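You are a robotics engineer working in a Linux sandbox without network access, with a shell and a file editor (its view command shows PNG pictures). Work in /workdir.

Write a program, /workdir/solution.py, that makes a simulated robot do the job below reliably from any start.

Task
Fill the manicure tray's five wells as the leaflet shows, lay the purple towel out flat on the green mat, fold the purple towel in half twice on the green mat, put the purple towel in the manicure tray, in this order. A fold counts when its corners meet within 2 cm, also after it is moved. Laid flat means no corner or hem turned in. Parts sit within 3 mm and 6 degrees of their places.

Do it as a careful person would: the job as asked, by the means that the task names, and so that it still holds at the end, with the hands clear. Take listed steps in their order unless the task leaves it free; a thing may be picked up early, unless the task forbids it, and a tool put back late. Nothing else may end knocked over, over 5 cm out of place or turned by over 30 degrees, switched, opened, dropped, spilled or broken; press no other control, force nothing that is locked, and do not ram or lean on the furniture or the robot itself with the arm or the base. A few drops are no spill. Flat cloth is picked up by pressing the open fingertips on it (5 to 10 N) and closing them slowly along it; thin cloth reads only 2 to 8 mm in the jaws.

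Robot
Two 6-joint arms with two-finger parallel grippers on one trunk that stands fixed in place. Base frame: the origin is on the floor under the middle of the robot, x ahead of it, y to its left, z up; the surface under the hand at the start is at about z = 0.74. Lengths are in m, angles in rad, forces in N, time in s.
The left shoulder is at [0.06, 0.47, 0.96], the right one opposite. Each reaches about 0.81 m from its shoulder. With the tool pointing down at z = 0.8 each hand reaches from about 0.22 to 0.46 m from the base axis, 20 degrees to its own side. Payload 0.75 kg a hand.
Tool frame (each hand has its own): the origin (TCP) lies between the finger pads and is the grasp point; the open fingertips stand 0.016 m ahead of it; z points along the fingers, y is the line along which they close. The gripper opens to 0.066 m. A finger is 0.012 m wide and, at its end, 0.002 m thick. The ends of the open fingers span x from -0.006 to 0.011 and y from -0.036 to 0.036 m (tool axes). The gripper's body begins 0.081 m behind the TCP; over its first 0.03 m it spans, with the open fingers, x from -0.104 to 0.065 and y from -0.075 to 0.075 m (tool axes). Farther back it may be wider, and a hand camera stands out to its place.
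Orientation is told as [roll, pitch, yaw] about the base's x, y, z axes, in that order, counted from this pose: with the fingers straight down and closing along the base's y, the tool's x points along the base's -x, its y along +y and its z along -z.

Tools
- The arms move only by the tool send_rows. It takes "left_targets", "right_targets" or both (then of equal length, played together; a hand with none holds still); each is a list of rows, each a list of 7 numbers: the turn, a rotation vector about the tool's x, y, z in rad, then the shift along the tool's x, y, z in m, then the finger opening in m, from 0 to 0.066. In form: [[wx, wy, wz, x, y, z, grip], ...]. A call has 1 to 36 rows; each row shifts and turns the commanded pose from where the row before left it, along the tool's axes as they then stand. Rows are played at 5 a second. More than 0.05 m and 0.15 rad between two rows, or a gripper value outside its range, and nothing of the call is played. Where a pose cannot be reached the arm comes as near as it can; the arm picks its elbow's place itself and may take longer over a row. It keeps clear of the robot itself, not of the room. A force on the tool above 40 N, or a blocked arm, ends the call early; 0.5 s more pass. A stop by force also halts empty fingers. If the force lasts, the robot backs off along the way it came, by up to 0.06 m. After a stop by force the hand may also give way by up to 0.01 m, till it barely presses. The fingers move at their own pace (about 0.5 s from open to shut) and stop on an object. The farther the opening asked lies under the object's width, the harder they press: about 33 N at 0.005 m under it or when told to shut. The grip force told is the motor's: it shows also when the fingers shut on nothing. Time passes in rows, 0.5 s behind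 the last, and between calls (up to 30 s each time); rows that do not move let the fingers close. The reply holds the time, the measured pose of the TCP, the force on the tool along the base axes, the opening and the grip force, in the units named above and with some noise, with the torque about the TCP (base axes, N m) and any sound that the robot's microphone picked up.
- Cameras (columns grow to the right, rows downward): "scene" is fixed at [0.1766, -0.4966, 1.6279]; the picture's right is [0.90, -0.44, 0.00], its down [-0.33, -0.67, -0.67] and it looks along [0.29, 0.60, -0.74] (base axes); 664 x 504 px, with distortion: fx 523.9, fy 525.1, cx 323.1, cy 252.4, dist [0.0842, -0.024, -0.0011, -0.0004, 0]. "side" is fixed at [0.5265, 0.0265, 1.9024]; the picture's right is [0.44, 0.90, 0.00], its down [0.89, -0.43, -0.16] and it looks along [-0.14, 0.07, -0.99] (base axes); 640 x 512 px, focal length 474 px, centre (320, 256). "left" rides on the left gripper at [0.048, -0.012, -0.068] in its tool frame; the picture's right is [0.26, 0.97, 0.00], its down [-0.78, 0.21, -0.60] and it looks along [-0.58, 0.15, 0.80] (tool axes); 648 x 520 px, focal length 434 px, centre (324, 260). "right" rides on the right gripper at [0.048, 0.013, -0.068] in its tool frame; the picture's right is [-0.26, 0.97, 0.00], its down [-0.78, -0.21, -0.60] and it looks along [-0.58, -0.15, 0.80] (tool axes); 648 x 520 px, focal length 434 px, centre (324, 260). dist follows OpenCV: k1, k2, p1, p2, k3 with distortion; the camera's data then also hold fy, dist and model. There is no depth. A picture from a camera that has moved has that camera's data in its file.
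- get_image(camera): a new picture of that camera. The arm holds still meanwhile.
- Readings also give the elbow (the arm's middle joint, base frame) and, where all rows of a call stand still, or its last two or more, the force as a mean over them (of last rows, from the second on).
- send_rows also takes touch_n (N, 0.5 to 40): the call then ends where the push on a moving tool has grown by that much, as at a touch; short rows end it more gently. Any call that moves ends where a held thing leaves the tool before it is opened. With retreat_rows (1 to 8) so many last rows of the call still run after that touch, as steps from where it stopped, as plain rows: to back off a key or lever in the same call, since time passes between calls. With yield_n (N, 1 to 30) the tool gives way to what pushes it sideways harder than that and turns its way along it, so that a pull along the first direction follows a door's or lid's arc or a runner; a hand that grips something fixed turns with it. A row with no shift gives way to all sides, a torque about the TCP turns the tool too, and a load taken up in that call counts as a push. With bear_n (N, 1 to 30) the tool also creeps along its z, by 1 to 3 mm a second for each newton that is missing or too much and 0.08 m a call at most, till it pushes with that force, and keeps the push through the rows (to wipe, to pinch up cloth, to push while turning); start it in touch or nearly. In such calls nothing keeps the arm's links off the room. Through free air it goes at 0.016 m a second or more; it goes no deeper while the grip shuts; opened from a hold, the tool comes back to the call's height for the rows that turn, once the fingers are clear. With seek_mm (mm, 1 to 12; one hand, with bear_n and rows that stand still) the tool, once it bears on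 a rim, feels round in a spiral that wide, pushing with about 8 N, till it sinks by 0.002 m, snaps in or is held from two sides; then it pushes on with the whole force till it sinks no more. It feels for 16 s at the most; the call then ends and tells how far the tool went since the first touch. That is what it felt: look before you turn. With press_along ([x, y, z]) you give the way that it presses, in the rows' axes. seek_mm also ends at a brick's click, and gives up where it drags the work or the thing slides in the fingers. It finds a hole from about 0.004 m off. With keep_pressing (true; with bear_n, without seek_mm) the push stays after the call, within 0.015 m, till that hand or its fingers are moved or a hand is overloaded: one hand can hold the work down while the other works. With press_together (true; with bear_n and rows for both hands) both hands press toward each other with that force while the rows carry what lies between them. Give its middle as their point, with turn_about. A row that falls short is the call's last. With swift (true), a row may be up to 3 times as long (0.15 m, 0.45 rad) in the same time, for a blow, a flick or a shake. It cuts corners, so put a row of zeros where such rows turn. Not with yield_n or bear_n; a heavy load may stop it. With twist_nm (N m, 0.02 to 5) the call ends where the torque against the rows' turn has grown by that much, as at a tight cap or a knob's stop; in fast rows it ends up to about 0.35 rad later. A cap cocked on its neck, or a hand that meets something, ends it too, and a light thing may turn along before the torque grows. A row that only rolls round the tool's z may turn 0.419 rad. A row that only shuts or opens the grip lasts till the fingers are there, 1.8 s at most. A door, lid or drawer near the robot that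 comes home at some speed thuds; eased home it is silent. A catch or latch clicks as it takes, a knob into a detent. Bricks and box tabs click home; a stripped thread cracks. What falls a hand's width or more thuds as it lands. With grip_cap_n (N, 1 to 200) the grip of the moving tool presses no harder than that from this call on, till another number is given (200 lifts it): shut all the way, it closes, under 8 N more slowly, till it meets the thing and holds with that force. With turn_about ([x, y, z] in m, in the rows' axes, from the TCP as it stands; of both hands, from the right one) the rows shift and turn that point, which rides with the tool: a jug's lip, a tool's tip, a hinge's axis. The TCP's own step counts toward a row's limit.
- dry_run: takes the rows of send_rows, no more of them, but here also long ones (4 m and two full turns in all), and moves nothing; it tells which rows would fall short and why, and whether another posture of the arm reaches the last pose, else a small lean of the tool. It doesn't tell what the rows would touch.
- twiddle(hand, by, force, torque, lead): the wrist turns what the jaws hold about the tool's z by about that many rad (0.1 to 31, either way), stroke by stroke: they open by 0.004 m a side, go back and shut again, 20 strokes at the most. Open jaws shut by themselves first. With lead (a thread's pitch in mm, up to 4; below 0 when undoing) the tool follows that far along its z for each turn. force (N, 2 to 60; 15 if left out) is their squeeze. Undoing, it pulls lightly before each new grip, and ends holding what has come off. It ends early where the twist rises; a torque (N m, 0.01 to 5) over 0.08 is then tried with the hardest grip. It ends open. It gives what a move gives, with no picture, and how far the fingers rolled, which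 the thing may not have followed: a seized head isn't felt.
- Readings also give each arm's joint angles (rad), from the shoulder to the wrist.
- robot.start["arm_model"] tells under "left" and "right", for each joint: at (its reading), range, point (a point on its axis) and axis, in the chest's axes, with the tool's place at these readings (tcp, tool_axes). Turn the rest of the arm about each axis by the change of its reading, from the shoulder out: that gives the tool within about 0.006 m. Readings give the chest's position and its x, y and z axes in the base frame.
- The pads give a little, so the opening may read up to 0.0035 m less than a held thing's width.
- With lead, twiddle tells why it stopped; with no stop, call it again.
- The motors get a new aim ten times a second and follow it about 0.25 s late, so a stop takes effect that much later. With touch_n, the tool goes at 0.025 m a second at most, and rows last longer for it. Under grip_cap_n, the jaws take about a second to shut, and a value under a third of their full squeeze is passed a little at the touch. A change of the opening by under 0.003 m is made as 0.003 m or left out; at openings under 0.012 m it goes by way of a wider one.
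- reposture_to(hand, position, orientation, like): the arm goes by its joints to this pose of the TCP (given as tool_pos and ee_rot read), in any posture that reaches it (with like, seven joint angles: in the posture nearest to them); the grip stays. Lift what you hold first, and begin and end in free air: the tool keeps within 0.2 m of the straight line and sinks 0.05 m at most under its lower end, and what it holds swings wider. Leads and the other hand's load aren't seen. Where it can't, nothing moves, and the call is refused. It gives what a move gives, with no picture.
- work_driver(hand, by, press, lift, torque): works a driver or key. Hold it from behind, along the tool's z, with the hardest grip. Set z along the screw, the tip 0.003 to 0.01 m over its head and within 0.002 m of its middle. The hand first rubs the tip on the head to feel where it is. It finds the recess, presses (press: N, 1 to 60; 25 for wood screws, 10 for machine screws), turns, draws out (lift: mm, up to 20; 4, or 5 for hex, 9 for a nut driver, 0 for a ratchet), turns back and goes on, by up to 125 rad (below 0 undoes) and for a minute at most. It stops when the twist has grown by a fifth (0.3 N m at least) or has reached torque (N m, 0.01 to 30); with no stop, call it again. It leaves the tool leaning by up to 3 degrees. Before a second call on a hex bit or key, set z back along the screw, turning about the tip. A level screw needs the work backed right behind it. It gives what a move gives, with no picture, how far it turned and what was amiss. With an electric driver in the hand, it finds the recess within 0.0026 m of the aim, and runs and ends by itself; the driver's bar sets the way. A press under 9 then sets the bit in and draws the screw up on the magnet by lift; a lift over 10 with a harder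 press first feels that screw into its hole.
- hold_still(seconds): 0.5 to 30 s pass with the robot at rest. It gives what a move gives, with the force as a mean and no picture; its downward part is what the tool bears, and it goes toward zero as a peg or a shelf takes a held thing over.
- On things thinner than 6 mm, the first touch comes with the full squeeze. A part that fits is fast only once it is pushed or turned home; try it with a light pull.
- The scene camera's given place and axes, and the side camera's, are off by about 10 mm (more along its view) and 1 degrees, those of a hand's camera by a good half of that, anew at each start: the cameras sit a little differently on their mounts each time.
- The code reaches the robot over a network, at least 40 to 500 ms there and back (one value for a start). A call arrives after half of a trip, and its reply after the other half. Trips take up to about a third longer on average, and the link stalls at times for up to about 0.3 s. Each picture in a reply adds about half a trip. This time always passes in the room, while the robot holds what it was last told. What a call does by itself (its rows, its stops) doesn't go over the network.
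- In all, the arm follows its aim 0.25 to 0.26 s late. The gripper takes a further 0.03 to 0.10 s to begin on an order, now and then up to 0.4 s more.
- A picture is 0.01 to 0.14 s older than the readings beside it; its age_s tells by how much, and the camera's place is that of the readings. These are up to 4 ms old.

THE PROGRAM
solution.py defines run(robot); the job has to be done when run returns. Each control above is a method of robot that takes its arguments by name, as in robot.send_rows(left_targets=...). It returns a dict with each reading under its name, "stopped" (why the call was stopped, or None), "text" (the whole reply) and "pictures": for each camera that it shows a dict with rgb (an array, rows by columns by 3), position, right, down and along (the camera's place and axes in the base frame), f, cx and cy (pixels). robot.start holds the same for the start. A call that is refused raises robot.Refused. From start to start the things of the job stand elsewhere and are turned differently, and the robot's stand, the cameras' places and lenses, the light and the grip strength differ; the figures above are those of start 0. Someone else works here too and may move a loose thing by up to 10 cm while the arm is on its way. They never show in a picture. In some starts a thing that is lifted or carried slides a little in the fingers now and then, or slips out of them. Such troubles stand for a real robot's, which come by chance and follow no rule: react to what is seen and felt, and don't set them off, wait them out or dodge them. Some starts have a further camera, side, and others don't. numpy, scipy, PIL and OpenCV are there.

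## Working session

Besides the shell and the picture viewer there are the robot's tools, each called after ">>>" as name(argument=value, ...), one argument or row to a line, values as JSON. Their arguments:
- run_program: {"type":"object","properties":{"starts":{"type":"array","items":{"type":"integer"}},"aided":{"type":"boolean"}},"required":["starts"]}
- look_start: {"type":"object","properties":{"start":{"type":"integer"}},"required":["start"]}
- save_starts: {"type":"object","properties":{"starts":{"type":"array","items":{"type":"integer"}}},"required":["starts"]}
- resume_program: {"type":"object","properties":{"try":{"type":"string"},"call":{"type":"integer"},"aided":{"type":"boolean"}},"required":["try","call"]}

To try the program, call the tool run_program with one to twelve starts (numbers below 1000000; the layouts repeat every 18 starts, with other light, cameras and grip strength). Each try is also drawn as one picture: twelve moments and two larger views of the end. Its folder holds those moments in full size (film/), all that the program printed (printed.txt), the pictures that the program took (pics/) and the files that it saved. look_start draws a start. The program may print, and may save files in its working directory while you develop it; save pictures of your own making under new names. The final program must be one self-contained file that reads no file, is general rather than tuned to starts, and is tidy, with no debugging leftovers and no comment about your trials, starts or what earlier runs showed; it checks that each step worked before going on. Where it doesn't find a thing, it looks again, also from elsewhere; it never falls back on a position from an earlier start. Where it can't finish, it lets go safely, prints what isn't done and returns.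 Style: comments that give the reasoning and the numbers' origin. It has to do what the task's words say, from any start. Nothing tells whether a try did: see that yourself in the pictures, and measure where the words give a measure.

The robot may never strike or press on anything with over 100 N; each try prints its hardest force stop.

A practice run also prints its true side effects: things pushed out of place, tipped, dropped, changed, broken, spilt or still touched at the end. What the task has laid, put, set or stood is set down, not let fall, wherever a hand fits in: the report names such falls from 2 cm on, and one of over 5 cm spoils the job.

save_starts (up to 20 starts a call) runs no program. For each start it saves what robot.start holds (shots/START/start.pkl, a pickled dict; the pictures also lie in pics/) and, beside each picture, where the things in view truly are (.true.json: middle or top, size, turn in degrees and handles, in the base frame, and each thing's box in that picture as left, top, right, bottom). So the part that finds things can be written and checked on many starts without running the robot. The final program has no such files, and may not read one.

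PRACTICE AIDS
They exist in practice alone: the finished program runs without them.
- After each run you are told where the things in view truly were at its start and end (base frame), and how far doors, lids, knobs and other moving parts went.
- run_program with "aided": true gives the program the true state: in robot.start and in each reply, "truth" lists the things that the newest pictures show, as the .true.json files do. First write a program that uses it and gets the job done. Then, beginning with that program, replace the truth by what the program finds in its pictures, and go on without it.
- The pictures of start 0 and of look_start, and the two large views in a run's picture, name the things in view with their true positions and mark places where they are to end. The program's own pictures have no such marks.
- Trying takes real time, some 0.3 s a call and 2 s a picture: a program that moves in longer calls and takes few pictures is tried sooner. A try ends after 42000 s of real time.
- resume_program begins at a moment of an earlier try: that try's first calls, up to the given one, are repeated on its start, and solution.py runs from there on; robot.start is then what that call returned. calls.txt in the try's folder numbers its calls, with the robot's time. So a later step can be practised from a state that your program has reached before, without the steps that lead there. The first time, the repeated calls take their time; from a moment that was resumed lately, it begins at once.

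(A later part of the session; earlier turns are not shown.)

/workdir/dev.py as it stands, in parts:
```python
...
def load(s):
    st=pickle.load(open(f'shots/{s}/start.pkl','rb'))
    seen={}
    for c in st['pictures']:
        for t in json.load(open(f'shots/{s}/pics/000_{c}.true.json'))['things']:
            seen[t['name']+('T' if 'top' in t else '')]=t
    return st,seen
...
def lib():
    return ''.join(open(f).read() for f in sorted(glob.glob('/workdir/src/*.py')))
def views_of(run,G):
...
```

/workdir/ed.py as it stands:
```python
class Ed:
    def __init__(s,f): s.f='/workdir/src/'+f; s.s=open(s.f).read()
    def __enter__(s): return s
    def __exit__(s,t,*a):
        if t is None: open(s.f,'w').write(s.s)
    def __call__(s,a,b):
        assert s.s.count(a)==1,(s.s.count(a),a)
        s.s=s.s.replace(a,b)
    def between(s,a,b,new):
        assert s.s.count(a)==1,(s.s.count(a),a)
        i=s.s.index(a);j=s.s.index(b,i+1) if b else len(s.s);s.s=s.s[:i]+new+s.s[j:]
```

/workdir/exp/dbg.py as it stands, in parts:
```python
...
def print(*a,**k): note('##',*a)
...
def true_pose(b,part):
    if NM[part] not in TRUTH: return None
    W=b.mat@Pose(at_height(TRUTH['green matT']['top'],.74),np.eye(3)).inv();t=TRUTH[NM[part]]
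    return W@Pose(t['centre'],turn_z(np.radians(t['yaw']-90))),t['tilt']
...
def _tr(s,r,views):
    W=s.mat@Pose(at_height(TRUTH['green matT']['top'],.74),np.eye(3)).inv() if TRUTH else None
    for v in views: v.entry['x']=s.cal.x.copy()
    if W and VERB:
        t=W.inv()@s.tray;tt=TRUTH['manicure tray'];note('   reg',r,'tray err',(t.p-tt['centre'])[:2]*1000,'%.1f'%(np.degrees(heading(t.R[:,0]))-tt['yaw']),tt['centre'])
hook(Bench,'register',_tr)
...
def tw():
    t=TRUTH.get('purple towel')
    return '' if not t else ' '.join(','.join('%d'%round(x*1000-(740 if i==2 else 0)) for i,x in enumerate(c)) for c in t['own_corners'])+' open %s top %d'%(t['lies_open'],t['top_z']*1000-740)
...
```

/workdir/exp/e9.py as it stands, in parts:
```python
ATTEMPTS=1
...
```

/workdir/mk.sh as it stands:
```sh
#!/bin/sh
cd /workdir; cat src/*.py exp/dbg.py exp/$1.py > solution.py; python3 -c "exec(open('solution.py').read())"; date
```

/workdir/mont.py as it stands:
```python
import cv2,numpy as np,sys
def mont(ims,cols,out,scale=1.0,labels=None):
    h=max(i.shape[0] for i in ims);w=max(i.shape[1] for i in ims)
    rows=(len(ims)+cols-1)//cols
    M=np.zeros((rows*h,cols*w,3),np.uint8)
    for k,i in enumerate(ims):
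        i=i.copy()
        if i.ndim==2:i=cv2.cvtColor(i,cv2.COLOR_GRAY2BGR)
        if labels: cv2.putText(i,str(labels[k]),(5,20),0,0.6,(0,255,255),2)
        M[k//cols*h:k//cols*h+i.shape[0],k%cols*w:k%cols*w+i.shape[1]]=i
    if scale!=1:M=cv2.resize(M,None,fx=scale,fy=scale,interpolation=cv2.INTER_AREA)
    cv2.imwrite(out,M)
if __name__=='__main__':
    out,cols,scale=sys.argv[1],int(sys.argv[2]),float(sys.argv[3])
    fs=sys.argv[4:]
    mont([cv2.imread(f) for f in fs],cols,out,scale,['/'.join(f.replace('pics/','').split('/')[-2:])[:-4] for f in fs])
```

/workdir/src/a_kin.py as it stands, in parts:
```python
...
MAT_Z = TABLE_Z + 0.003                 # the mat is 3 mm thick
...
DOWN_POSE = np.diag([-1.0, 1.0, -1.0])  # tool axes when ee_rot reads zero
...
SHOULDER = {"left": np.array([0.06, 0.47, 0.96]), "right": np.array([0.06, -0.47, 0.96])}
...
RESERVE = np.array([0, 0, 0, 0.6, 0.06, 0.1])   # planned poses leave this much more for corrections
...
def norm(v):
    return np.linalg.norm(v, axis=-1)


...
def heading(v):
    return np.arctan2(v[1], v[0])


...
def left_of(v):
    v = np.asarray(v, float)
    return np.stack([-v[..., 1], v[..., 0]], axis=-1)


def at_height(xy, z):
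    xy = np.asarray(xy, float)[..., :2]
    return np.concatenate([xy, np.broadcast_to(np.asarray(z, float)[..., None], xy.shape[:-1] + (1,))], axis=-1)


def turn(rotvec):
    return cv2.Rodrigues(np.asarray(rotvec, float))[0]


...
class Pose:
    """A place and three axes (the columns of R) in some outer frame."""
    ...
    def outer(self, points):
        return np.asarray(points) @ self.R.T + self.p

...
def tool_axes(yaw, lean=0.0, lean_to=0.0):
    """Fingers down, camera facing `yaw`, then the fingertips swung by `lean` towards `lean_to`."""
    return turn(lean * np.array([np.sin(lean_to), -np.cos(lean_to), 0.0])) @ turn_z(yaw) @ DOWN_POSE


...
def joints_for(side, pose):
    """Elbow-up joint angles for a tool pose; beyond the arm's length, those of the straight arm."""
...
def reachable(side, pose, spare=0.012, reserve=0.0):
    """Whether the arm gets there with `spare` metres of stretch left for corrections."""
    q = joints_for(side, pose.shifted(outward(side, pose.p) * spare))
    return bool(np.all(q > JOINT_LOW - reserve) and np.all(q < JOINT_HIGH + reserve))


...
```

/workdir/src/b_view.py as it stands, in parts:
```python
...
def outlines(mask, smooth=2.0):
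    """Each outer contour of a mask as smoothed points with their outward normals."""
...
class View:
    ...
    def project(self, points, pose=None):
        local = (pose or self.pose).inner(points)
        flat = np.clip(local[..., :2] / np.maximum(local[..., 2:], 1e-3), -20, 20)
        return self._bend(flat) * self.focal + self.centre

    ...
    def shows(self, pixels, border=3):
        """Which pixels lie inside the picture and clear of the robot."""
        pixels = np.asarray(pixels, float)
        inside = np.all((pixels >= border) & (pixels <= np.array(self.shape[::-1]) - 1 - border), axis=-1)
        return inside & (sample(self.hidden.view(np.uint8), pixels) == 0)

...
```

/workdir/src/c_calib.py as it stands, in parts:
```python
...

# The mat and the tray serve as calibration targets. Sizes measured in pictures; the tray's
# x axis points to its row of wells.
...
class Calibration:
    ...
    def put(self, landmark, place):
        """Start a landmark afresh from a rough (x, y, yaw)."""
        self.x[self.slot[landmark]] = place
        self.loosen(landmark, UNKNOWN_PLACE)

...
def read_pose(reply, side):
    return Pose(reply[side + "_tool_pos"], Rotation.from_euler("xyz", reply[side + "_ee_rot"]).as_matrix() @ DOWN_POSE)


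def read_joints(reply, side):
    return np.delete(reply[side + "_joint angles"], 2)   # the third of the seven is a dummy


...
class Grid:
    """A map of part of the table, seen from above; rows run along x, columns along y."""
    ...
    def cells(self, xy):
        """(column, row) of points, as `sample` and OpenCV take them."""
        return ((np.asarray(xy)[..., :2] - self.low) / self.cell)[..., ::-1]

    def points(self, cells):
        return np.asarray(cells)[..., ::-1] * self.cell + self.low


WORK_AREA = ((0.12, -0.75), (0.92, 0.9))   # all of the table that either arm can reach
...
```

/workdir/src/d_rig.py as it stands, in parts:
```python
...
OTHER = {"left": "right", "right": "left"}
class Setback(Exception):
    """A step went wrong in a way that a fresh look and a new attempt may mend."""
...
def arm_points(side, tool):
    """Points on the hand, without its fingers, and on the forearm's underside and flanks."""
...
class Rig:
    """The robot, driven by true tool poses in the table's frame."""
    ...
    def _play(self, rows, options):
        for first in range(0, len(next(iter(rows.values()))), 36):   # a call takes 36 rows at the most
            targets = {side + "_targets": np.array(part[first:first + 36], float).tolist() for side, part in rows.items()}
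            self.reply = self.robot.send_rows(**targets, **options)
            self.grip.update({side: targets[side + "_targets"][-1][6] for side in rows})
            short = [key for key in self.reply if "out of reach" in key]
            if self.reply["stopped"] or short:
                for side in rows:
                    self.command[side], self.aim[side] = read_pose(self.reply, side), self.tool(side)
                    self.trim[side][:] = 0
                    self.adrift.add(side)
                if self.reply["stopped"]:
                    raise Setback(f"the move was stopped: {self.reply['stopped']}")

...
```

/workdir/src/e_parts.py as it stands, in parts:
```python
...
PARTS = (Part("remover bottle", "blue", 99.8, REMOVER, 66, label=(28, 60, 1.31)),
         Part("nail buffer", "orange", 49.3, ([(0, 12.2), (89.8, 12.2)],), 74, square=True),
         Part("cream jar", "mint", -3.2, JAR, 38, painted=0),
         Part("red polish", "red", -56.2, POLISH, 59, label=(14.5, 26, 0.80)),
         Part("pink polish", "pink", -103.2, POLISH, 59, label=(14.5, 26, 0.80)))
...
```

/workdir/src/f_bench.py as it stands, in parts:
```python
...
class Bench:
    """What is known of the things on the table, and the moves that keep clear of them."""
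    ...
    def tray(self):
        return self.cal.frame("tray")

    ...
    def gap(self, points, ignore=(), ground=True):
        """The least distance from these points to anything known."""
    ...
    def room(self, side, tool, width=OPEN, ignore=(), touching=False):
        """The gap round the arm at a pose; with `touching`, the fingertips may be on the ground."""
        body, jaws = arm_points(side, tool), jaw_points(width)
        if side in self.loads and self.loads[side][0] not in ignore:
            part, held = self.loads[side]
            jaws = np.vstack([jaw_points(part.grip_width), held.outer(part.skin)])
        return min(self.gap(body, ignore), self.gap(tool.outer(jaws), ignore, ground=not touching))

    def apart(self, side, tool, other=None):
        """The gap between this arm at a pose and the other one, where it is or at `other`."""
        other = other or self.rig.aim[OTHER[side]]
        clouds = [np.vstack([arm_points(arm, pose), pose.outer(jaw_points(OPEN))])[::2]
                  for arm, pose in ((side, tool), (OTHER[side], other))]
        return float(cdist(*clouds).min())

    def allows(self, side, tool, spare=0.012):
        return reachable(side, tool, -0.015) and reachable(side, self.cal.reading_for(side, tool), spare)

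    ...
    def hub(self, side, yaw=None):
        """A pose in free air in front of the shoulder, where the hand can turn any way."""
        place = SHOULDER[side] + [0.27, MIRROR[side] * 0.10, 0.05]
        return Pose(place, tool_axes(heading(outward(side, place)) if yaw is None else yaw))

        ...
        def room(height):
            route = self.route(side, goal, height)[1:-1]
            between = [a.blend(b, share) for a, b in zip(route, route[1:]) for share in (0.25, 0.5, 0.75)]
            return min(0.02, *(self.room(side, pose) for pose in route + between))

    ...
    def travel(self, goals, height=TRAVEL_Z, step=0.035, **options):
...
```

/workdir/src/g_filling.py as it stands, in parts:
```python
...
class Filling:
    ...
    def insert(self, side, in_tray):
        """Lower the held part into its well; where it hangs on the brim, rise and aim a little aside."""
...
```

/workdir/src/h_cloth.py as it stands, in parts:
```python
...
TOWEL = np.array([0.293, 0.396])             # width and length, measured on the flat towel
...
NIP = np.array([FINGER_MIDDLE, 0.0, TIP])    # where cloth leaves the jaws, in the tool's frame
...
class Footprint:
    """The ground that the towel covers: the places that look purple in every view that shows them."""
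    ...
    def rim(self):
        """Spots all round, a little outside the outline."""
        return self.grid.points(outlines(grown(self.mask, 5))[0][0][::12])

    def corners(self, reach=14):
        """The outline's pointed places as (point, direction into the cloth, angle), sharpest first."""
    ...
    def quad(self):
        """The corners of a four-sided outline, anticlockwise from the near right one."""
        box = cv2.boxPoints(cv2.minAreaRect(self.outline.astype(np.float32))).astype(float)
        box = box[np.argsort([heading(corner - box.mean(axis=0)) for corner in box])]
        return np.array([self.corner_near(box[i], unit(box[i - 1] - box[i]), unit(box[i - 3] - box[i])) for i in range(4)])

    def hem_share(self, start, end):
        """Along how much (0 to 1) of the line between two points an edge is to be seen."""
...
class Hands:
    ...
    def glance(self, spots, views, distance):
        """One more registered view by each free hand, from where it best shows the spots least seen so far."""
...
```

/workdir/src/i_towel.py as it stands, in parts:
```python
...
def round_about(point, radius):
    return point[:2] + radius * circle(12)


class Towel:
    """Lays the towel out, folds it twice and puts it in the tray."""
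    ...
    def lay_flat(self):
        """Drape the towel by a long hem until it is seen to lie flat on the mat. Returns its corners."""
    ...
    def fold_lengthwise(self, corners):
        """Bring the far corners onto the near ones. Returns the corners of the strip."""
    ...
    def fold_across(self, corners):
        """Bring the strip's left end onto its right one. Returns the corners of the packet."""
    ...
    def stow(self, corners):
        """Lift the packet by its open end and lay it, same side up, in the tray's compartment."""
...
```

```bash
cd /workdir && grep -n "def read_pose" -A12 src/c_calib.py && cat > exp/mock.py <<'E'
from dev import *
import time,sys,traceback
exec(lib());ATTEMPTS=1
np.set_printoptions(precision=3,suppress=True,linewidth=200)
class Fake:
    class Refused(Exception): pass
    def __init__(s,st):
        s.start=st;s.r={k:v for k,v in st.items() if k!='pictures'};s.p={k:read_pose(st,k) for k in SHOULDER};s.t=0;s.worst={};s.tag=''
    def send_rows(s,**kw):
        n=0;T={k:kw[k+'_targets'] for k in SHOULDER if k+'_targets' in kw};n=len(next(iter(T.values())))
        tag='/'.join(f.name for f in traceback.extract_stack()[1:-3])[-45:]
        for i in range(n):
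            for k in T:
                r=np.array(T[k][i]);assert norm(r[:3])<=.15 and norm(r[3:6])<=.05 and 0<=r[6]<=.066,r
                q0=joints_for(k,s.p[k]);s.p[k]=s.p[k]@Pose(r[3:6],turn(r[:3]));s.r[k+'_width']=max(r[6],.003)
                q=joints_for(k,s.p[k])
                for nm,val,lim in(('room',B.room(k,s.p[k],r[6],['tray'],True),.004),('jump',-abs(q-q0).max(),-.7),('reach',reachable(k,s.p[k],-.004,RESERVE+.01)*1.,.5),('apart',B.apart(k,s.p[k],s.p[OTHER[k]]),.04)):
                    if val<lim: s.worst[nm,k,tag]=min(s.worst.get((nm,k,tag),9),round(float(val),3))
                s.r[k+'_joint angles']=np.insert(q,2,0);s.r[k+'_tool_pos']=s.p[k].p;s.r[k+'_ee_rot']=Rotation.from_matrix(s.p[k].R@DOWN_POSE).as_euler('xyz')
        s.t+=n/5+.6;s.r['stopped']=None;return dict(s.r)
    def get_image(s,camera): return s.start
def shape(P):
    f=Footprint.__new__(Footprint);f.views=[];f.z=MAT_Z;f.grid=Grid(*WORK_AREA,.002);m=np.zeros(f.grid.shape,np.uint8)
    cv2.fillPoly(m,[f.grid.cells(np.array(P)).round().astype(np.int32)],1);f.mask=m>0;f.area=m.sum()*4e-6;f.middle=f.grid.xy[f.mask].mean(0);f.outline=f.grid.points(outlines(f.mask,1.)[0][0]);return f
def box(x0,x1,y0,y1): return shape([[x0,y0],[x1,y0],[x1,y1],[x0,y1]])
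Bench.register=lambda s,v:True
for st_i in map(int,os.environ['S'].split()):
    st,seen=load(st_i);rb=Fake(st);rig=Rig(rb);B=Bench(rig);t0=time.time()
    mx,my=seen['green matT']['top'][:2];tr=seen['manicure tray']
    rig.cal.put('mat',np.array([mx,my,0]));rig.cal.put('tray',np.r_[tr['centre'][:2],np.radians(tr['yaw'])])
    B.places={p:B.tray@p.well for p in PARTS}
    T=Towel(B);T.last_seen=np.array(seen['purple towel']['centre']);far=min(mx+.146,.685);y=my-.01;e=max(my-.08,.05);sg=(-1)**st_i
    W=np.array([[.06,.24],[-.15,.05],[-.11,.01],[-.17,-.07],[.06,-.22]])*[1,sg]+[mx,.04]
    Footprint.hem_share=lambda s,a,b:float(min(norm(a-W[3]),norm(b-W[3]))<.02 or s.area>.1)
    c=B.tray.outer([[x,yy,0] for x,yy in((-.105,-.1),(.043,-.1),(.043,.1),(-.105,.1))])[:,:2]
    Q=[shape(np.array(seen['purple towel']['corners'])[:,:2]),shape(W),box(far-.26,far,y-.198,y+.198),box(far-.293,far,y-.198,y+.198),box(far-.293,far-.147,y-.198,y+.198),box(far-.293,far-.147,e,e+.2),shape(c)]
    x=mx-.11
    Q2=[shape([[x,.03*g],[x-.08,-.07*g],[x,-.25*g],[x+.08,-.07*g]]) for g in(1,-1)]+[box(far-.293,far-.147,e,e+.2)]*3
    def see(spots,d=.4,z=0): T.hands.glance(np.array(spots),[],d);return Q.pop(0)
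    def see_end(p,r): T.hands.glance(round_about(p,r),[],.28);return Q2.pop(0)
    T.see=see;T.see_end=see_end;L=[.36,.47];h0=T.hang
    def hang(k):
        try:h0(k)
        except Setback as ex: assert 'hang' in str(ex),ex
        return L.pop(0)
    T.hang=hang
    try: T.stow(T.fold_across(T.fold_lengthwise(T.lay_flat())))
    except Exception: print(traceback.format_exc()[-700:])
    print('start',st_i,mx,my,'t %.0f cpu %.0f'%(rb.t,time.time()-t0))
    for k,v in rb.worst.items(): print('   ',*k,v)
E
(S="0 1 3 5" python3 - < exp/mock.py > /tmp/a 2>&1 &  S="9 12 13 15" python3 - < exp/mock.py >/tmp/b 2>&1; wait); cat /tmp/a /tmp/b
```

```text
181:def read_pose(reply, side):
182-    return Pose(reply[side + "_tool_pos"], Rotation.from_euler("xyz", reply[side + "_ee_rot"]).as_matrix() @ DOWN_POSE)
183-
184-
185-def read_joints(reply, side):
186-    return np.delete(reply[side + "_joint angles"], 2)   # the third of the seven is a dummy
187-
188-
189-def bare_table(view):
190-    return (view.sat < 0.19) & (view.value > 0.25)
191-
192-
193-def mark_landmark(view, landmark, frame, slack, clutter=False):
start 0 0.461 0.17 t 323 cpu 19
    room right lay_flat/open_out/pinch 0.003
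    room left lay_flat/spread/drape/carry/carry -0.001
    room left lay_flat/spread/let_go -0.001
    jump left fold_lengthwise/carry -5.915
    jump left fold_lengthwise/let_go -6.104
    apart left fold_across/carry 0.038
    apart left fold_across/settle/creep 0.03
    apart left fold_across/let_go 0.005
    apart left fold_across/see/glance/travel 0.003
    apart right fold_across/see/glance/travel 0.003
start 1 0.511 0.12 t 327 cpu 21
    room left lay_flat/spread/let_go 0.002
    reach left fold_lengthwise/carry 0.0
    jump left fold_lengthwise/carry -5.803
    jump left fold_lengthwise/settle/creep -6.159
    reach left fold_lengthwise/settle/creep 0.0
    apart left fold_across/carry 0.038
    apart left fold_across/settle/creep 0.038
    apart left fold_across/let_go 0.007
    apart left fold_across/see/glance/travel 0.006
    apart right fold_across/see/glance/travel 0.006
start 3 0.561 0.07 t 319 cpu 19
    apart left fold_across/carry 0.037
    apart left fold_across/let_go 0.007
    apart left fold_across/see/glance/travel 0.001
    apart right fold_across/see/glance/travel 0.001
start 5 0.511 0.12 t 327 cpu 21
    reach left fold_lengthwise/carry 0.0
    jump left fold_lengthwise/carry -5.803
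    jump left fold_lengthwise/settle/creep -6.159
    reach left fold_lengthwise/settle/creep 0.0
    apart left fold_across/carry 0.038
    apart left fold_across/settle/creep 0.037
    apart left fold_across/let_go 0.007
    apart left fold_across/see/glance/travel 0.007
    apart right fold_across/see/glance/travel 0.007
start 9 0.511 0.07 t 323 cpu 21
    apart left fold_across/carry 0.038
    apart left fold_across/settle/creep 0.038
    apart left fold_across/let_go 0.007
    apart left fold_across/see/glance/travel 0.007
    apart right fold_across/see/glance/travel 0.007
start 12 0.511 0.12 t 325 cpu 20
    reach left fold_lengthwise/carry 0.0
    jump left fold_lengthwise/carry -5.803
    jump left fold_lengthwise/settle/creep -6.159
    reach left fold_lengthwise/settle/creep 0.0
    apart left fold_across/carry 0.038
    apart left fold_across/settle/creep 0.038
    apart left fold_across/let_go 0.007
    apart left fold_across/see/glance/travel 0.006
    apart right fold_across/see/glance/travel 0.006
start 13 0.461 0.07 t 320 cpu 20
    apart left fold_across/carry 0.039
    apart left fold_across/settle/creep 0.03
    apart left fold_across/let_go 0.003
    apart left fold_across/see/glance/travel 0.004
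    apart right fold_across/see/glance/travel 0.005
start 15 0.461 0.07 t 322 cpu 20
    apart left fold_across/carry 0.039
    apart left fold_across/settle/creep 0.03
    apart left fold_across/let_go 0.003
    apart left fold_across/see/glance/travel 0.004
    apart right fold_across/see/glance/travel 0.005
```

```bash
cd /workdir && python3 - <<'E'
from ed import Ed
with Ed('h_cloth.py') as r:
    r.between("        for extra in np.outer(","        raise Setback(\"the towel would","""        for share in (1.0, 0.8, 0.6, 0.4, 0.2, 0.0):
            for extra in np.arange(0, 1.6, 0.04):
                swing = np.multiply(lean, share * np.clip(1.3 - extra, 0, 1)) + extra * way
                R = tool_axes(yaw, min(norm(swing), most), heading(swing))
                tool = Pose(point - R @ NIP, R)
                if self.bench.allows(side, tool, 0.01):
                    # A lean that is merely wished for must not straighten the wrist or come near anything.
                    q = joints_for(side, tool)
                    if not share or (q[4] * np.cos(q[3]) > 0.3 and self.bench.gap(arm_points(side, tool), ground=False) > 0.015):
                        return tool
                    break
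""")
with Ed('i_towel.py') as r:
    r("        shape = self.see_end(end, 0.1)\n","        shape = self.see_end(end, 0.1)\n        self.bench.travel({OTHER[side]: self.bench.hub(OTHER[side])})\n")
E
(S="0 1 3 8" python3 - < exp/mock.py > /tmp/a 2>&1 &  S="16 12 13 15" python3 - < exp/mock.py >/tmp/b 2>&1; wait); cat /tmp/a /tmp/b
```

```text
start 0 0.461 0.17 t 327 cpu 19
    room right lay_flat/open_out/pinch 0.003
start 1 0.511 0.12 t 329 cpu 23
start 3 0.561 0.07 t 322 cpu 22
start 8 0.511 0.12 t 323 cpu 21
start 16 0.511 0.07 t 324 cpu 22
    room left stow/carry 0.004
start 12 0.511 0.12 t 326 cpu 22
start 13 0.461 0.07 t 322 cpu 24
start 15 0.461 0.07 t 323 cpu 20
```

```bash
cd /workdir && cat > exp/w.py <<'E'
from dev import *
import time
G={};exec(lib(),G);globals().update({k:v for k,v in G.items() if k[:2]!='__'})
np.set_printoptions(precision=3,suppress=True,linewidth=200)
for run,ids in(('012_start5',[0,1,2]),('012_start5',[26,27]),('013_start5',[2,3,4,5]),('014_start5',range(2,6)),('014_start5',range(2,4))):
    V=views_of(run,G);vs=[V[i] for i in ids];t=time.time();f=Footprint(vs);print(run,'%.2f'%(time.time()-t),f.area,len(f.rim()),np.bincount(sum(v.shows(v.project(at_height(f.rim(),.745))) for v in vs)),*f.quad(),cdist(f.quad(),f.outline).min(1))
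    for a,b in itertools.combinations(f.corners(),2):
        if .33<norm(a[0]-b[0])<.42: print('   ',a[0],b[0],f.hem_share(a[0],b[0]))
E
python3 - < exp/w.py; ./mk.sh e9; df -h /workdir | tail -1; du -sh runs
```

```text
012_start5 0.32 0.029567999999999997 30 [ 0  0  8 22] [ 0.517 -0.282] [ 0.612 -0.328] [ 0.499 -0.032] [ 0.515 -0.114] [0.002 0.003 0.061 0.007]
012_start5 0.21 0.06522399999999999 43 [ 6 12 25] [ 0.337 -0.177] [ 0.553 -0.186] [0.582 0.253] [0.354 0.251] [0.106 0.006 0.017 0.139]
    [0.574 0.238] [ 0.342 -0.04 ] 1.0
    [0.574 0.238] [ 0.577 -0.152] 1.0
    [0.574 0.238] [ 0.552 -0.179] 0.9166666666666666
013_start5 0.53 0.06695999999999999 46 [ 0  4  4 14 24] [ 0.341 -0.22 ] [ 0.588 -0.23 ] [0.584 0.255] [0.341 0.255] [0.131 0.018 0.002 0.154]
    [0.581 0.254] [ 0.341 -0.038] 1.0
    [ 0.578 -0.215] [0.373 0.08 ] 0.16666666666666666
014_start5 0.50 0.115476 59 [ 0  1 10 30 18] [ 0.34  -0.084] [ 0.634 -0.08 ] [0.643 0.309] [0.359 0.312] [0.003 0.004 0.006 0.004]
    [ 0.343 -0.082] [0.361 0.308] 1.0
    [0.64  0.304] [ 0.631 -0.078] 1.0
014_start5 0.29 0.11569199999999999 59 [ 3 28 28] [ 0.34  -0.086] [ 0.634 -0.079] [0.643 0.311] [0.36  0.312] [0.005 0.    0.008 0.003]
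    [ 0.634 -0.079] [0.64  0.304] 1.0
    [0.362 0.309] [ 0.342 -0.082] 1.0
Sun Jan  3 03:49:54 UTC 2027
/dev/vda        252G  3.6G   78G   5% /
1.9G	runs
```

```bash
cd /workdir && python3 - <<'E'
from ed import Ed
with Ed('i_towel.py') as r:
    r.between("            if share > 0.6:","                plans = {","""            # Lifted by this hem, the side that is up now faces the way in which the cloth lies from it.
            face = 0.0 if (shape.middle - right[0]) @ left_of(left[0] - right[0]) < 0 else np.pi
            # The far edge of a towel that lies double is a fold and no hem.
            if share > 0.6 and (face == 0 or shape.area > 0.7 * TOWEL.prod()):
""")
E
./mk.sh e9
```

```text
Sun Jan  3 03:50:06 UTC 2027
```

>>> run_program(
  starts=[18,21,31,20,25,29,27],
  aided=true,
)

```text
start 18: the program ran to its end; ended at 510 s after 210 calls; force stops 1, the hardest at 43 N; side effects: none; picture: runs/015_start18/film.png
truly, at the start (base frame, m): manicure tray middle [0.509, 0.556, 0.751], turned 1.0 degrees; red polish bottle middle [0.284, 0.594, 0.775], turned -90.0 degrees; remover bottle middle [0.324, 0.476, 0.789], turned 83.0 degrees; cuticle cream jar middle [0.293, 0.659, 0.76], turned -99.0 degrees; pink polish bottle middle [0.36, -0.203, 0.775], turned -47.0 degrees; nail buffer block middle [0.399, -0.117, 0.785], turned -106.0 degrees; purple towel middle [0.526, -0.167, 0.762], its own corners [[0.409, -0.086, 0.764], [0.471, -0.21, 0.743], [0.602, -0.267, 0.743], [0.54, -0.022, 0.747]], 29% lying open; green mat top [0.461, 0.17, 0.743], turned 90.0 degrees; manicure tray top [0.478, 0.555, 0.746], turned 91.0 degrees
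truly, at the end (base frame, m): manicure tray middle [0.509, 0.556, 0.751], turned 1.0 degrees; red polish bottle middle [0.284, 0.594, 0.775], turned -90.0 degrees; remover bottle middle [0.329, 0.133, 0.761], turned 47.0 degrees; cuticle cream jar middle [0.293, 0.659, 0.76], turned -99.0 degrees; pink polish bottle middle [0.36, -0.203, 0.775], turned -47.0 degrees; nail buffer block middle [0.399, -0.117, 0.785], turned -106.0 degrees; purple towel middle [0.526, -0.167, 0.762], its own corners [[0.409, -0.086, 0.764], [0.471, -0.21, 0.743], [0.602, -0.267, 0.743], [0.54, -0.022, 0.747]], 29% lying open; green mat top [0.461, 0.17, 0.743], turned 90.0 degrees; manicure tray top [0.478, 0.555, 0.746], turned 91.0 degrees; white round bead middle [0.456, -0.44, 0.753], turned -90.0 degrees; purple round bead middle [0.406, -0.49, 0.753], turned -90.0 degrees; black round bead middle [0.456, -0.49, 0.753], turned -90.0 degrees; gold flat bead middle [0.506, -0.44, 0.75], turned -90.0 degrees; red round bead middle [0.506, -0.49, 0.753], turned -90.0 degrees; charm pin middle [0.476, -0.59, 0.813], turned -90.0 degrees
rt)
    ~~~~~~~~~^^^^^^
  File "solution.py", line 1436, in seat
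    raise Failure(f"the {part.name} could not be put in its well")
<run_path>.Failure: the remover bottle could not be put in its well

[210 510s v76] end real 563 cpu 136 MB 310

start 21: the program ran to its end; ended at 886 s after 523 calls; force stops 0; side effects: none; picture: runs/015_start21/film.png
truly, at the start (base frame, m): manicure tray middle [0.649, 0.455, 0.751], turned 0.0 degrees; red polish bottle middle [0.353, 0.238, 0.775], turned -115.0 degrees; remover bottle middle [0.445, 0.559, 0.789], turned 179.0 degrees; cuticle cream jar middle [0.423, 0.407, 0.76], turned 31.0 degrees; pink polish bottle middle [0.432, -0.351, 0.775], turned -171.0 degrees; nail buffer block middle [0.447, -0.217, 0.785], turned -25.0 degrees; purple towel middle [0.671, -0.329, 0.764], its own corners [[0.621, -0.236, 0.743], [0.641, -0.362, 0.742], [0.75, -0.441, 0.743], [0.705, -0.188, 0.743]], 26% lying open; green mat top [0.561, 0.07, 0.743], turned 90.0 degrees; manicure tray top [0.617, 0.455, 0.746], turned 90.0 degrees
truly, at the end (base frame, m): manicure tray middle [0.645, 0.454, 0.751], turned 0.0 degrees; red polish bottle middle [0.748, 0.399, 0.783], turned -90.0 degrees; remover bottle middle [0.747, 0.554, 0.797], turned -90.0 degrees; cuticle cream jar middle [0.748, 0.453, 0.768], turned -44.0 degrees; pink polish bottle middle [0.749, 0.352, 0.783], turned -85.0 degrees; nail buffer block middle [0.748, 0.505, 0.793], turned 90.0 degrees; purple towel middle [0.619, 0.433, 0.762], its own corners [[0.549, 0.343, 0.779], [0.574, 0.36, 0.755], [0.54, 0.346, 0.756], [0.541, 0.336, 0.769]], 25% lying open; green mat top [0.561, 0.07, 0.743], turned 90.0 degrees; manicure tray top [0.613, 0.454, 0.746], turned 90.0 degrees; white round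 bead middle [0.556, -0.54, 0.753], turned -90.0 degrees; purple round bead middle [0.506, -0.59, 0.753], turned -90.0 degrees; black round bead middle [0.556, -0.59, 0.753], turned -90.0 degrees; gold flat bead middle [0.606, -0.54, 0.75], turned -90.0 degrees; manicure tray leaflet middle [0.887, 0.053, 0.873], turned -91.0 degrees; red round bead middle [0.606, -0.59, 0.753], turned -90.0 degrees
[523 886s v182] end real 2188 cpu 123 MB 307

start 31: the program ran to its end; ended at 959 s after 486 calls; force stops 0; side effects: none; picture: runs/015_start31/film.png
truly, at the start (base frame, m): manicure tray middle [0.521, 0.48, 0.751], turned -82.0 degrees; red polish bottle middle [0.27, 0.36, 0.775], turned 84.0 degrees; remover bottle middle [0.325, 0.565, 0.789], turned 120.0 degrees; cuticle cream jar middle [0.282, 0.463, 0.76], turned 67.0 degrees; pink polish bottle middle [0.278, -0.228, 0.775], turned 115.0 degrees; nail buffer block middle [0.346, -0.292, 0.785], turned 177.0 degrees; purple towel middle [0.545, -0.335, 0.763], its own corners [[0.472, -0.248, 0.743], [0.511, -0.378, 0.742], [0.634, -0.431, 0.743], [0.551, -0.276, 0.775]], 26% lying open; green mat top [0.461, 0.07, 0.743], turned 90.0 degrees; manicure tray top [0.516, 0.511, 0.746], turned 8.0 degrees
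truly, at the end (base frame, m): manicure tray middle [0.518, 0.48, 0.751], turned -82.0 degrees; red polish bottle middle [0.476, 0.37, 0.783], turned -173.0 degrees; remover bottle middle [0.63, 0.391, 0.797], turned -174.0 degrees; cuticle cream jar middle [0.529, 0.377, 0.768], turned 59.0 degrees; pink polish bottle middle [0.43, 0.364, 0.783], turned -172.0 degrees; nail buffer block middle [0.581, 0.384, 0.793], turned 8.0 degrees; purple towel middle [0.515, 0.511, 0.763], its own corners [[0.552, 0.455, 0.752], [0.401, 0.555, 0.755], [0.389, 0.557, 0.749], [0.43, 0.485, 0.749]], 26% lying open; green mat top [0.461, 0.07, 0.743], turned 90.0 degrees; manicure tray top [0.514, 0.511, 0.746], turned 8.0 degrees; white round bead middle [0.456, -0.54, 0.753], turned -90.0 degrees; purple round bead middle [0.406, -0.59, 0.753], turned -90.0 degrees; gold flat bead middle [0.506, -0.54, 0.75], turned -90.0 degrees; black round bead middle [0.456, -0.59, 0.753], turned -90.0 degrees; red round bead middle [0.506, -0.59, 0.753], turned -90.0 degrees; charm pin middle [0.476, -0.69, 0.813], turned -90.0 degrees
[486 958s v175] end real 2444 cpu 134 MB 308

start 20: the program ran to its end; ended at 956 s after 457 calls; force stops 0; side effects: none; picture: runs/015_start20/film.png
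truly, at the start (base frame, m): manicure tray middle [0.6, 0.459, 0.751], turned 2.0 degrees; red polish bottle middle [0.36, 0.207, 0.775], turned -31.0 degrees; remover bottle middle [0.385, 0.361, 0.789], turned 8.0 degrees; cuticle cream jar middle [0.405, 0.465, 0.76], turned -149.0 degrees; pink polish bottle middle [0.385, -0.377, 0.775], turned -110.0 degrees; nail buffer block middle [0.378, -0.27, 0.785], turned 90.0 degrees; purple towel middle [0.584, -0.3, 0.762], its own corners [[0.534, -0.203, 0.743], [0.549, -0.337, 0.742], [0.652, -0.415, 0.743], [0.621, -0.148, 0.747]], 28% lying open; green mat top [0.561, 0.07, 0.743], turned 90.0 degrees; manicure tray top [0.568, 0.458, 0.746], turned 92.0 degrees
truly, at the end (base frame, m): manicure tray middle [0.596, 0.457, 0.751], turned 3.0 degrees; red polish bottle middle [0.702, 0.407, 0.783], turned -87.0 degrees; remover bottle middle [0.693, 0.563, 0.797], turned -90.0 degrees; cuticle cream jar middle [0.699, 0.46, 0.768], turned 83.0 degrees; pink polish bottle middle [0.705, 0.36, 0.783], turned -84.0 degrees; nail buffer block middle [0.697, 0.513, 0.793], turned 3.0 degrees; purple towel middle [0.565, 0.481, 0.761], its own corners [[0.503, 0.495, 0.749], [0.495, 0.356, 0.766], [0.486, 0.348, 0.752], [0.476, 0.508, 0.75]], 31% lying open; green mat top [0.561, 0.07, 0.743], turned 90.0 degrees; manicure tray top [0.565, 0.455, 0.746], turned 93.0 degrees; purple round bead middle [0.506, -0.59, 0.753], turned -90.0 degrees; white round bead middle [0.556, -0.54, 0.753], turned -90.0 degrees; black round bead middle [0.556, -0.59, 0.753], turned -90.0 degrees; gold flat bead middle [0.606, -0.54, 0.75], turned -90.0 degrees; red round bead middle [0.606, -0.59, 0.753], turned -90.0 degrees
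[457 956s v170] end real 2164 cpu 104 MB 311

start 25: the program ran to its end; ended at 800 s after 450 calls; force stops 0; side effects: none; picture: runs/015_start25/film.png
truly, at the start (base frame, m): manicure tray middle [0.541, 0.471, 0.751], turned -14.0 degrees; red polish bottle middle [0.299, 0.57, 0.775], turned -10.0 degrees; remover bottle middle [0.32, 0.38, 0.789], turned 49.0 degrees; cuticle cream jar middle [0.29, 0.475, 0.76], turned -85.0 degrees; pink polish bottle middle [0.323, -0.321, 0.775], turned 51.0 degrees; nail buffer block middle [0.353, -0.196, 0.785], turned 99.0 degrees; purple towel middle [0.542, -0.259, 0.763], its own corners [[0.503, -0.16, 0.746], [0.503, -0.293, 0.742], [0.581, -0.371, 0.743], [0.605, -0.119, 0.746]], 27% lying open; green mat top [0.461, 0.07, 0.743], turned 90.0 degrees
truly, at the end (base frame, m): manicure tray middle [0.54, 0.471, 0.751], turned -14.0 degrees; red polish bottle middle [0.626, 0.392, 0.783], turned -103.0 degrees; remover bottle middle [0.664, 0.543, 0.797], turned -106.0 degrees; cuticle cream jar middle [0.64, 0.443, 0.768], turned 156.0 degrees; pink polish bottle middle [0.615, 0.345, 0.783], turned -105.0 degrees; nail buffer block middle [0.653, 0.493, 0.793], turned 166.0 degrees; purple towel middle [0.507, 0.461, 0.759], its own corners [[0.414, 0.392, 0.754], [0.42, 0.363, 0.764], [0.427, 0.384, 0.769], [0.428, 0.387, 0.749]], 27% lying open; green mat top [0.461, 0.07, 0.743], turned 90.0 degrees; manicure tray top [0.51, 0.479, 0.746], turned 76.0 degrees; white round bead middle [0.456, -0.54, 0.753], turned -90.0 degrees; purple round bead middle [0.406, -0.59, 0.753], turned -90.0 degrees; gold flat bead middle [0.506, -0.54, 0.75], turned -90.0 degrees;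 black round bead middle [0.456, -0.59, 0.753], turned -90.0 degrees; red round bead middle [0.506, -0.59, 0.753], turned -90.0 degrees; charm pin middle [0.476, -0.69, 0.813], turned -90.0 degrees; manicure tray leaflet middle [0.775, 0.07, 0.873], turned -93.0 degrees
[450 800s v167] end real 1851 cpu 114 MB 312

start 29: the program ran to its end; ended at 787 s after 483 calls; force stops 0; side effects: none; picture: runs/015_start29/film.png
truly, at the start (base frame, m): manicure tray middle [0.605, 0.463, 0.751], turned 6.0 degrees; red polish bottle middle [0.408, 0.365, 0.775], turned 88.0 degrees; remover bottle middle [0.415, 0.482, 0.789], turned -178.0 degrees; cuticle cream jar middle [0.4, 0.588, 0.76], turned 100.0 degrees; pink polish bottle middle [0.386, -0.211, 0.775], turned 156.0 degrees; nail buffer block middle [0.358, -0.132, 0.785], turned 34.0 degrees; purple towel middle [0.635, -0.299, 0.763], its own corners [[0.581, -0.207, 0.743], [0.603, -0.331, 0.742], [0.705, -0.415, 0.743], [0.666, -0.158, 0.748]], 28% lying open; green mat top [0.561, 0.07, 0.743], turned 90.0 degrees; manicure tray top [0.574, 0.46, 0.746], turned 96.0 degrees
truly, at the end (base frame, m): manicure tray middle [0.665, 0.469, 0.751], turned 7.0 degrees; red polish bottle middle [0.775, 0.426, 0.783], turned -81.0 degrees; remover bottle middle [0.754, 0.581, 0.797], turned -83.0 degrees; cuticle cream jar middle [0.768, 0.479, 0.768], turned -12.0 degrees; pink polish bottle middle [0.78, 0.381, 0.783], turned -80.0 degrees; nail buffer block middle [0.761, 0.531, 0.793], turned 98.0 degrees; purple towel middle [0.552, 0.059, 0.746], its own corners [[0.702, -0.136, 0.746], [0.699, 0.255, 0.752], [0.406, 0.257, 0.746], [0.409, -0.139, 0.746]], 100% lying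 open; green mat top [0.561, 0.07, 0.743], turned 90.0 degrees; manicure tray top [0.634, 0.465, 0.746], turned 97.0 degrees; manicure tray leaflet middle [0.877, 0.084, 0.873], turned -87.0 degrees
    ~~~~~~~~~~~~^^
  File "solution.py", line 2064, in run
    raise Failure("the towel could not be folded and put in the tray")
<run_path>.Failure: the towel could not be folded and put in the tray

[483 787s v170] end real 1488 cpu 105 MB 312

start 27: the program ran to its end; ended at 633 s after 354 calls; force stops 2, the hardest at 40 N; side effects: none; picture: runs/015_start27/film.png
truly, at the start (base frame, m): manicure tray middle [0.643, 0.477, 0.751], turned 88.0 degrees; red polish bottle middle [0.306, 0.2, 0.775], turned 3.0 degrees; remover bottle middle [0.329, 0.36, 0.789], turned 120.0 degrees; cuticle cream jar middle [0.427, 0.437, 0.76], turned -6.0 degrees; pink polish bottle middle [0.309, -0.164, 0.775], turned -20.0 degrees; nail buffer block middle [0.462, -0.227, 0.785], turned 54.0 degrees; purple towel middle [0.57, -0.345, 0.762], its own corners [[0.508, -0.251, 0.743], [0.527, -0.393, 0.743], [0.651, -0.448, 0.743], [0.59, -0.195, 0.743]], 29% lying open; green mat top [0.511, 0.07, 0.743], turned 90.0 degrees; manicure tray top [0.642, 0.446, 0.746], turned 178.0 degrees
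truly, at the end (base frame, m): manicure tray middle [0.643, 0.477, 0.751], turned 89.0 degrees; red polish bottle middle [0.701, 0.578, 0.783], turned -6.0 degrees; remover bottle middle [0.546, 0.582, 0.797], turned -2.0 degrees; cuticle cream jar middle [0.648, 0.58, 0.768], turned -112.0 degrees; pink polish bottle middle [0.749, 0.577, 0.783], turned -2.0 degrees; nail buffer block middle [0.595, 0.581, 0.793], turned 177.0 degrees; purple towel middle [0.509, 0.054, 0.746], its own corners [[0.367, -0.145, 0.746], [0.361, 0.251, 0.746], [0.656, 0.254, 0.746], [0.655, -0.136, 0.759]], 100% lying open; green mat top [0.511, 0.07, 0.743], turned 90.0 degrees; manicure tray top [0.642, 0.445, 0.746], turned 179.0 degrees; manicure tray leaflet middle [0.853, 0.007, 0.873], turned -88.0 degrees
n_path>.Setback: the move was stopped: stopped in row 3 (right hand): the force on the tool passed its limit at 40 N (the readings are from after the stop); the commanded pose is now the measured one

[354 633s v129] end real 1236 cpu 95 MB 305
```

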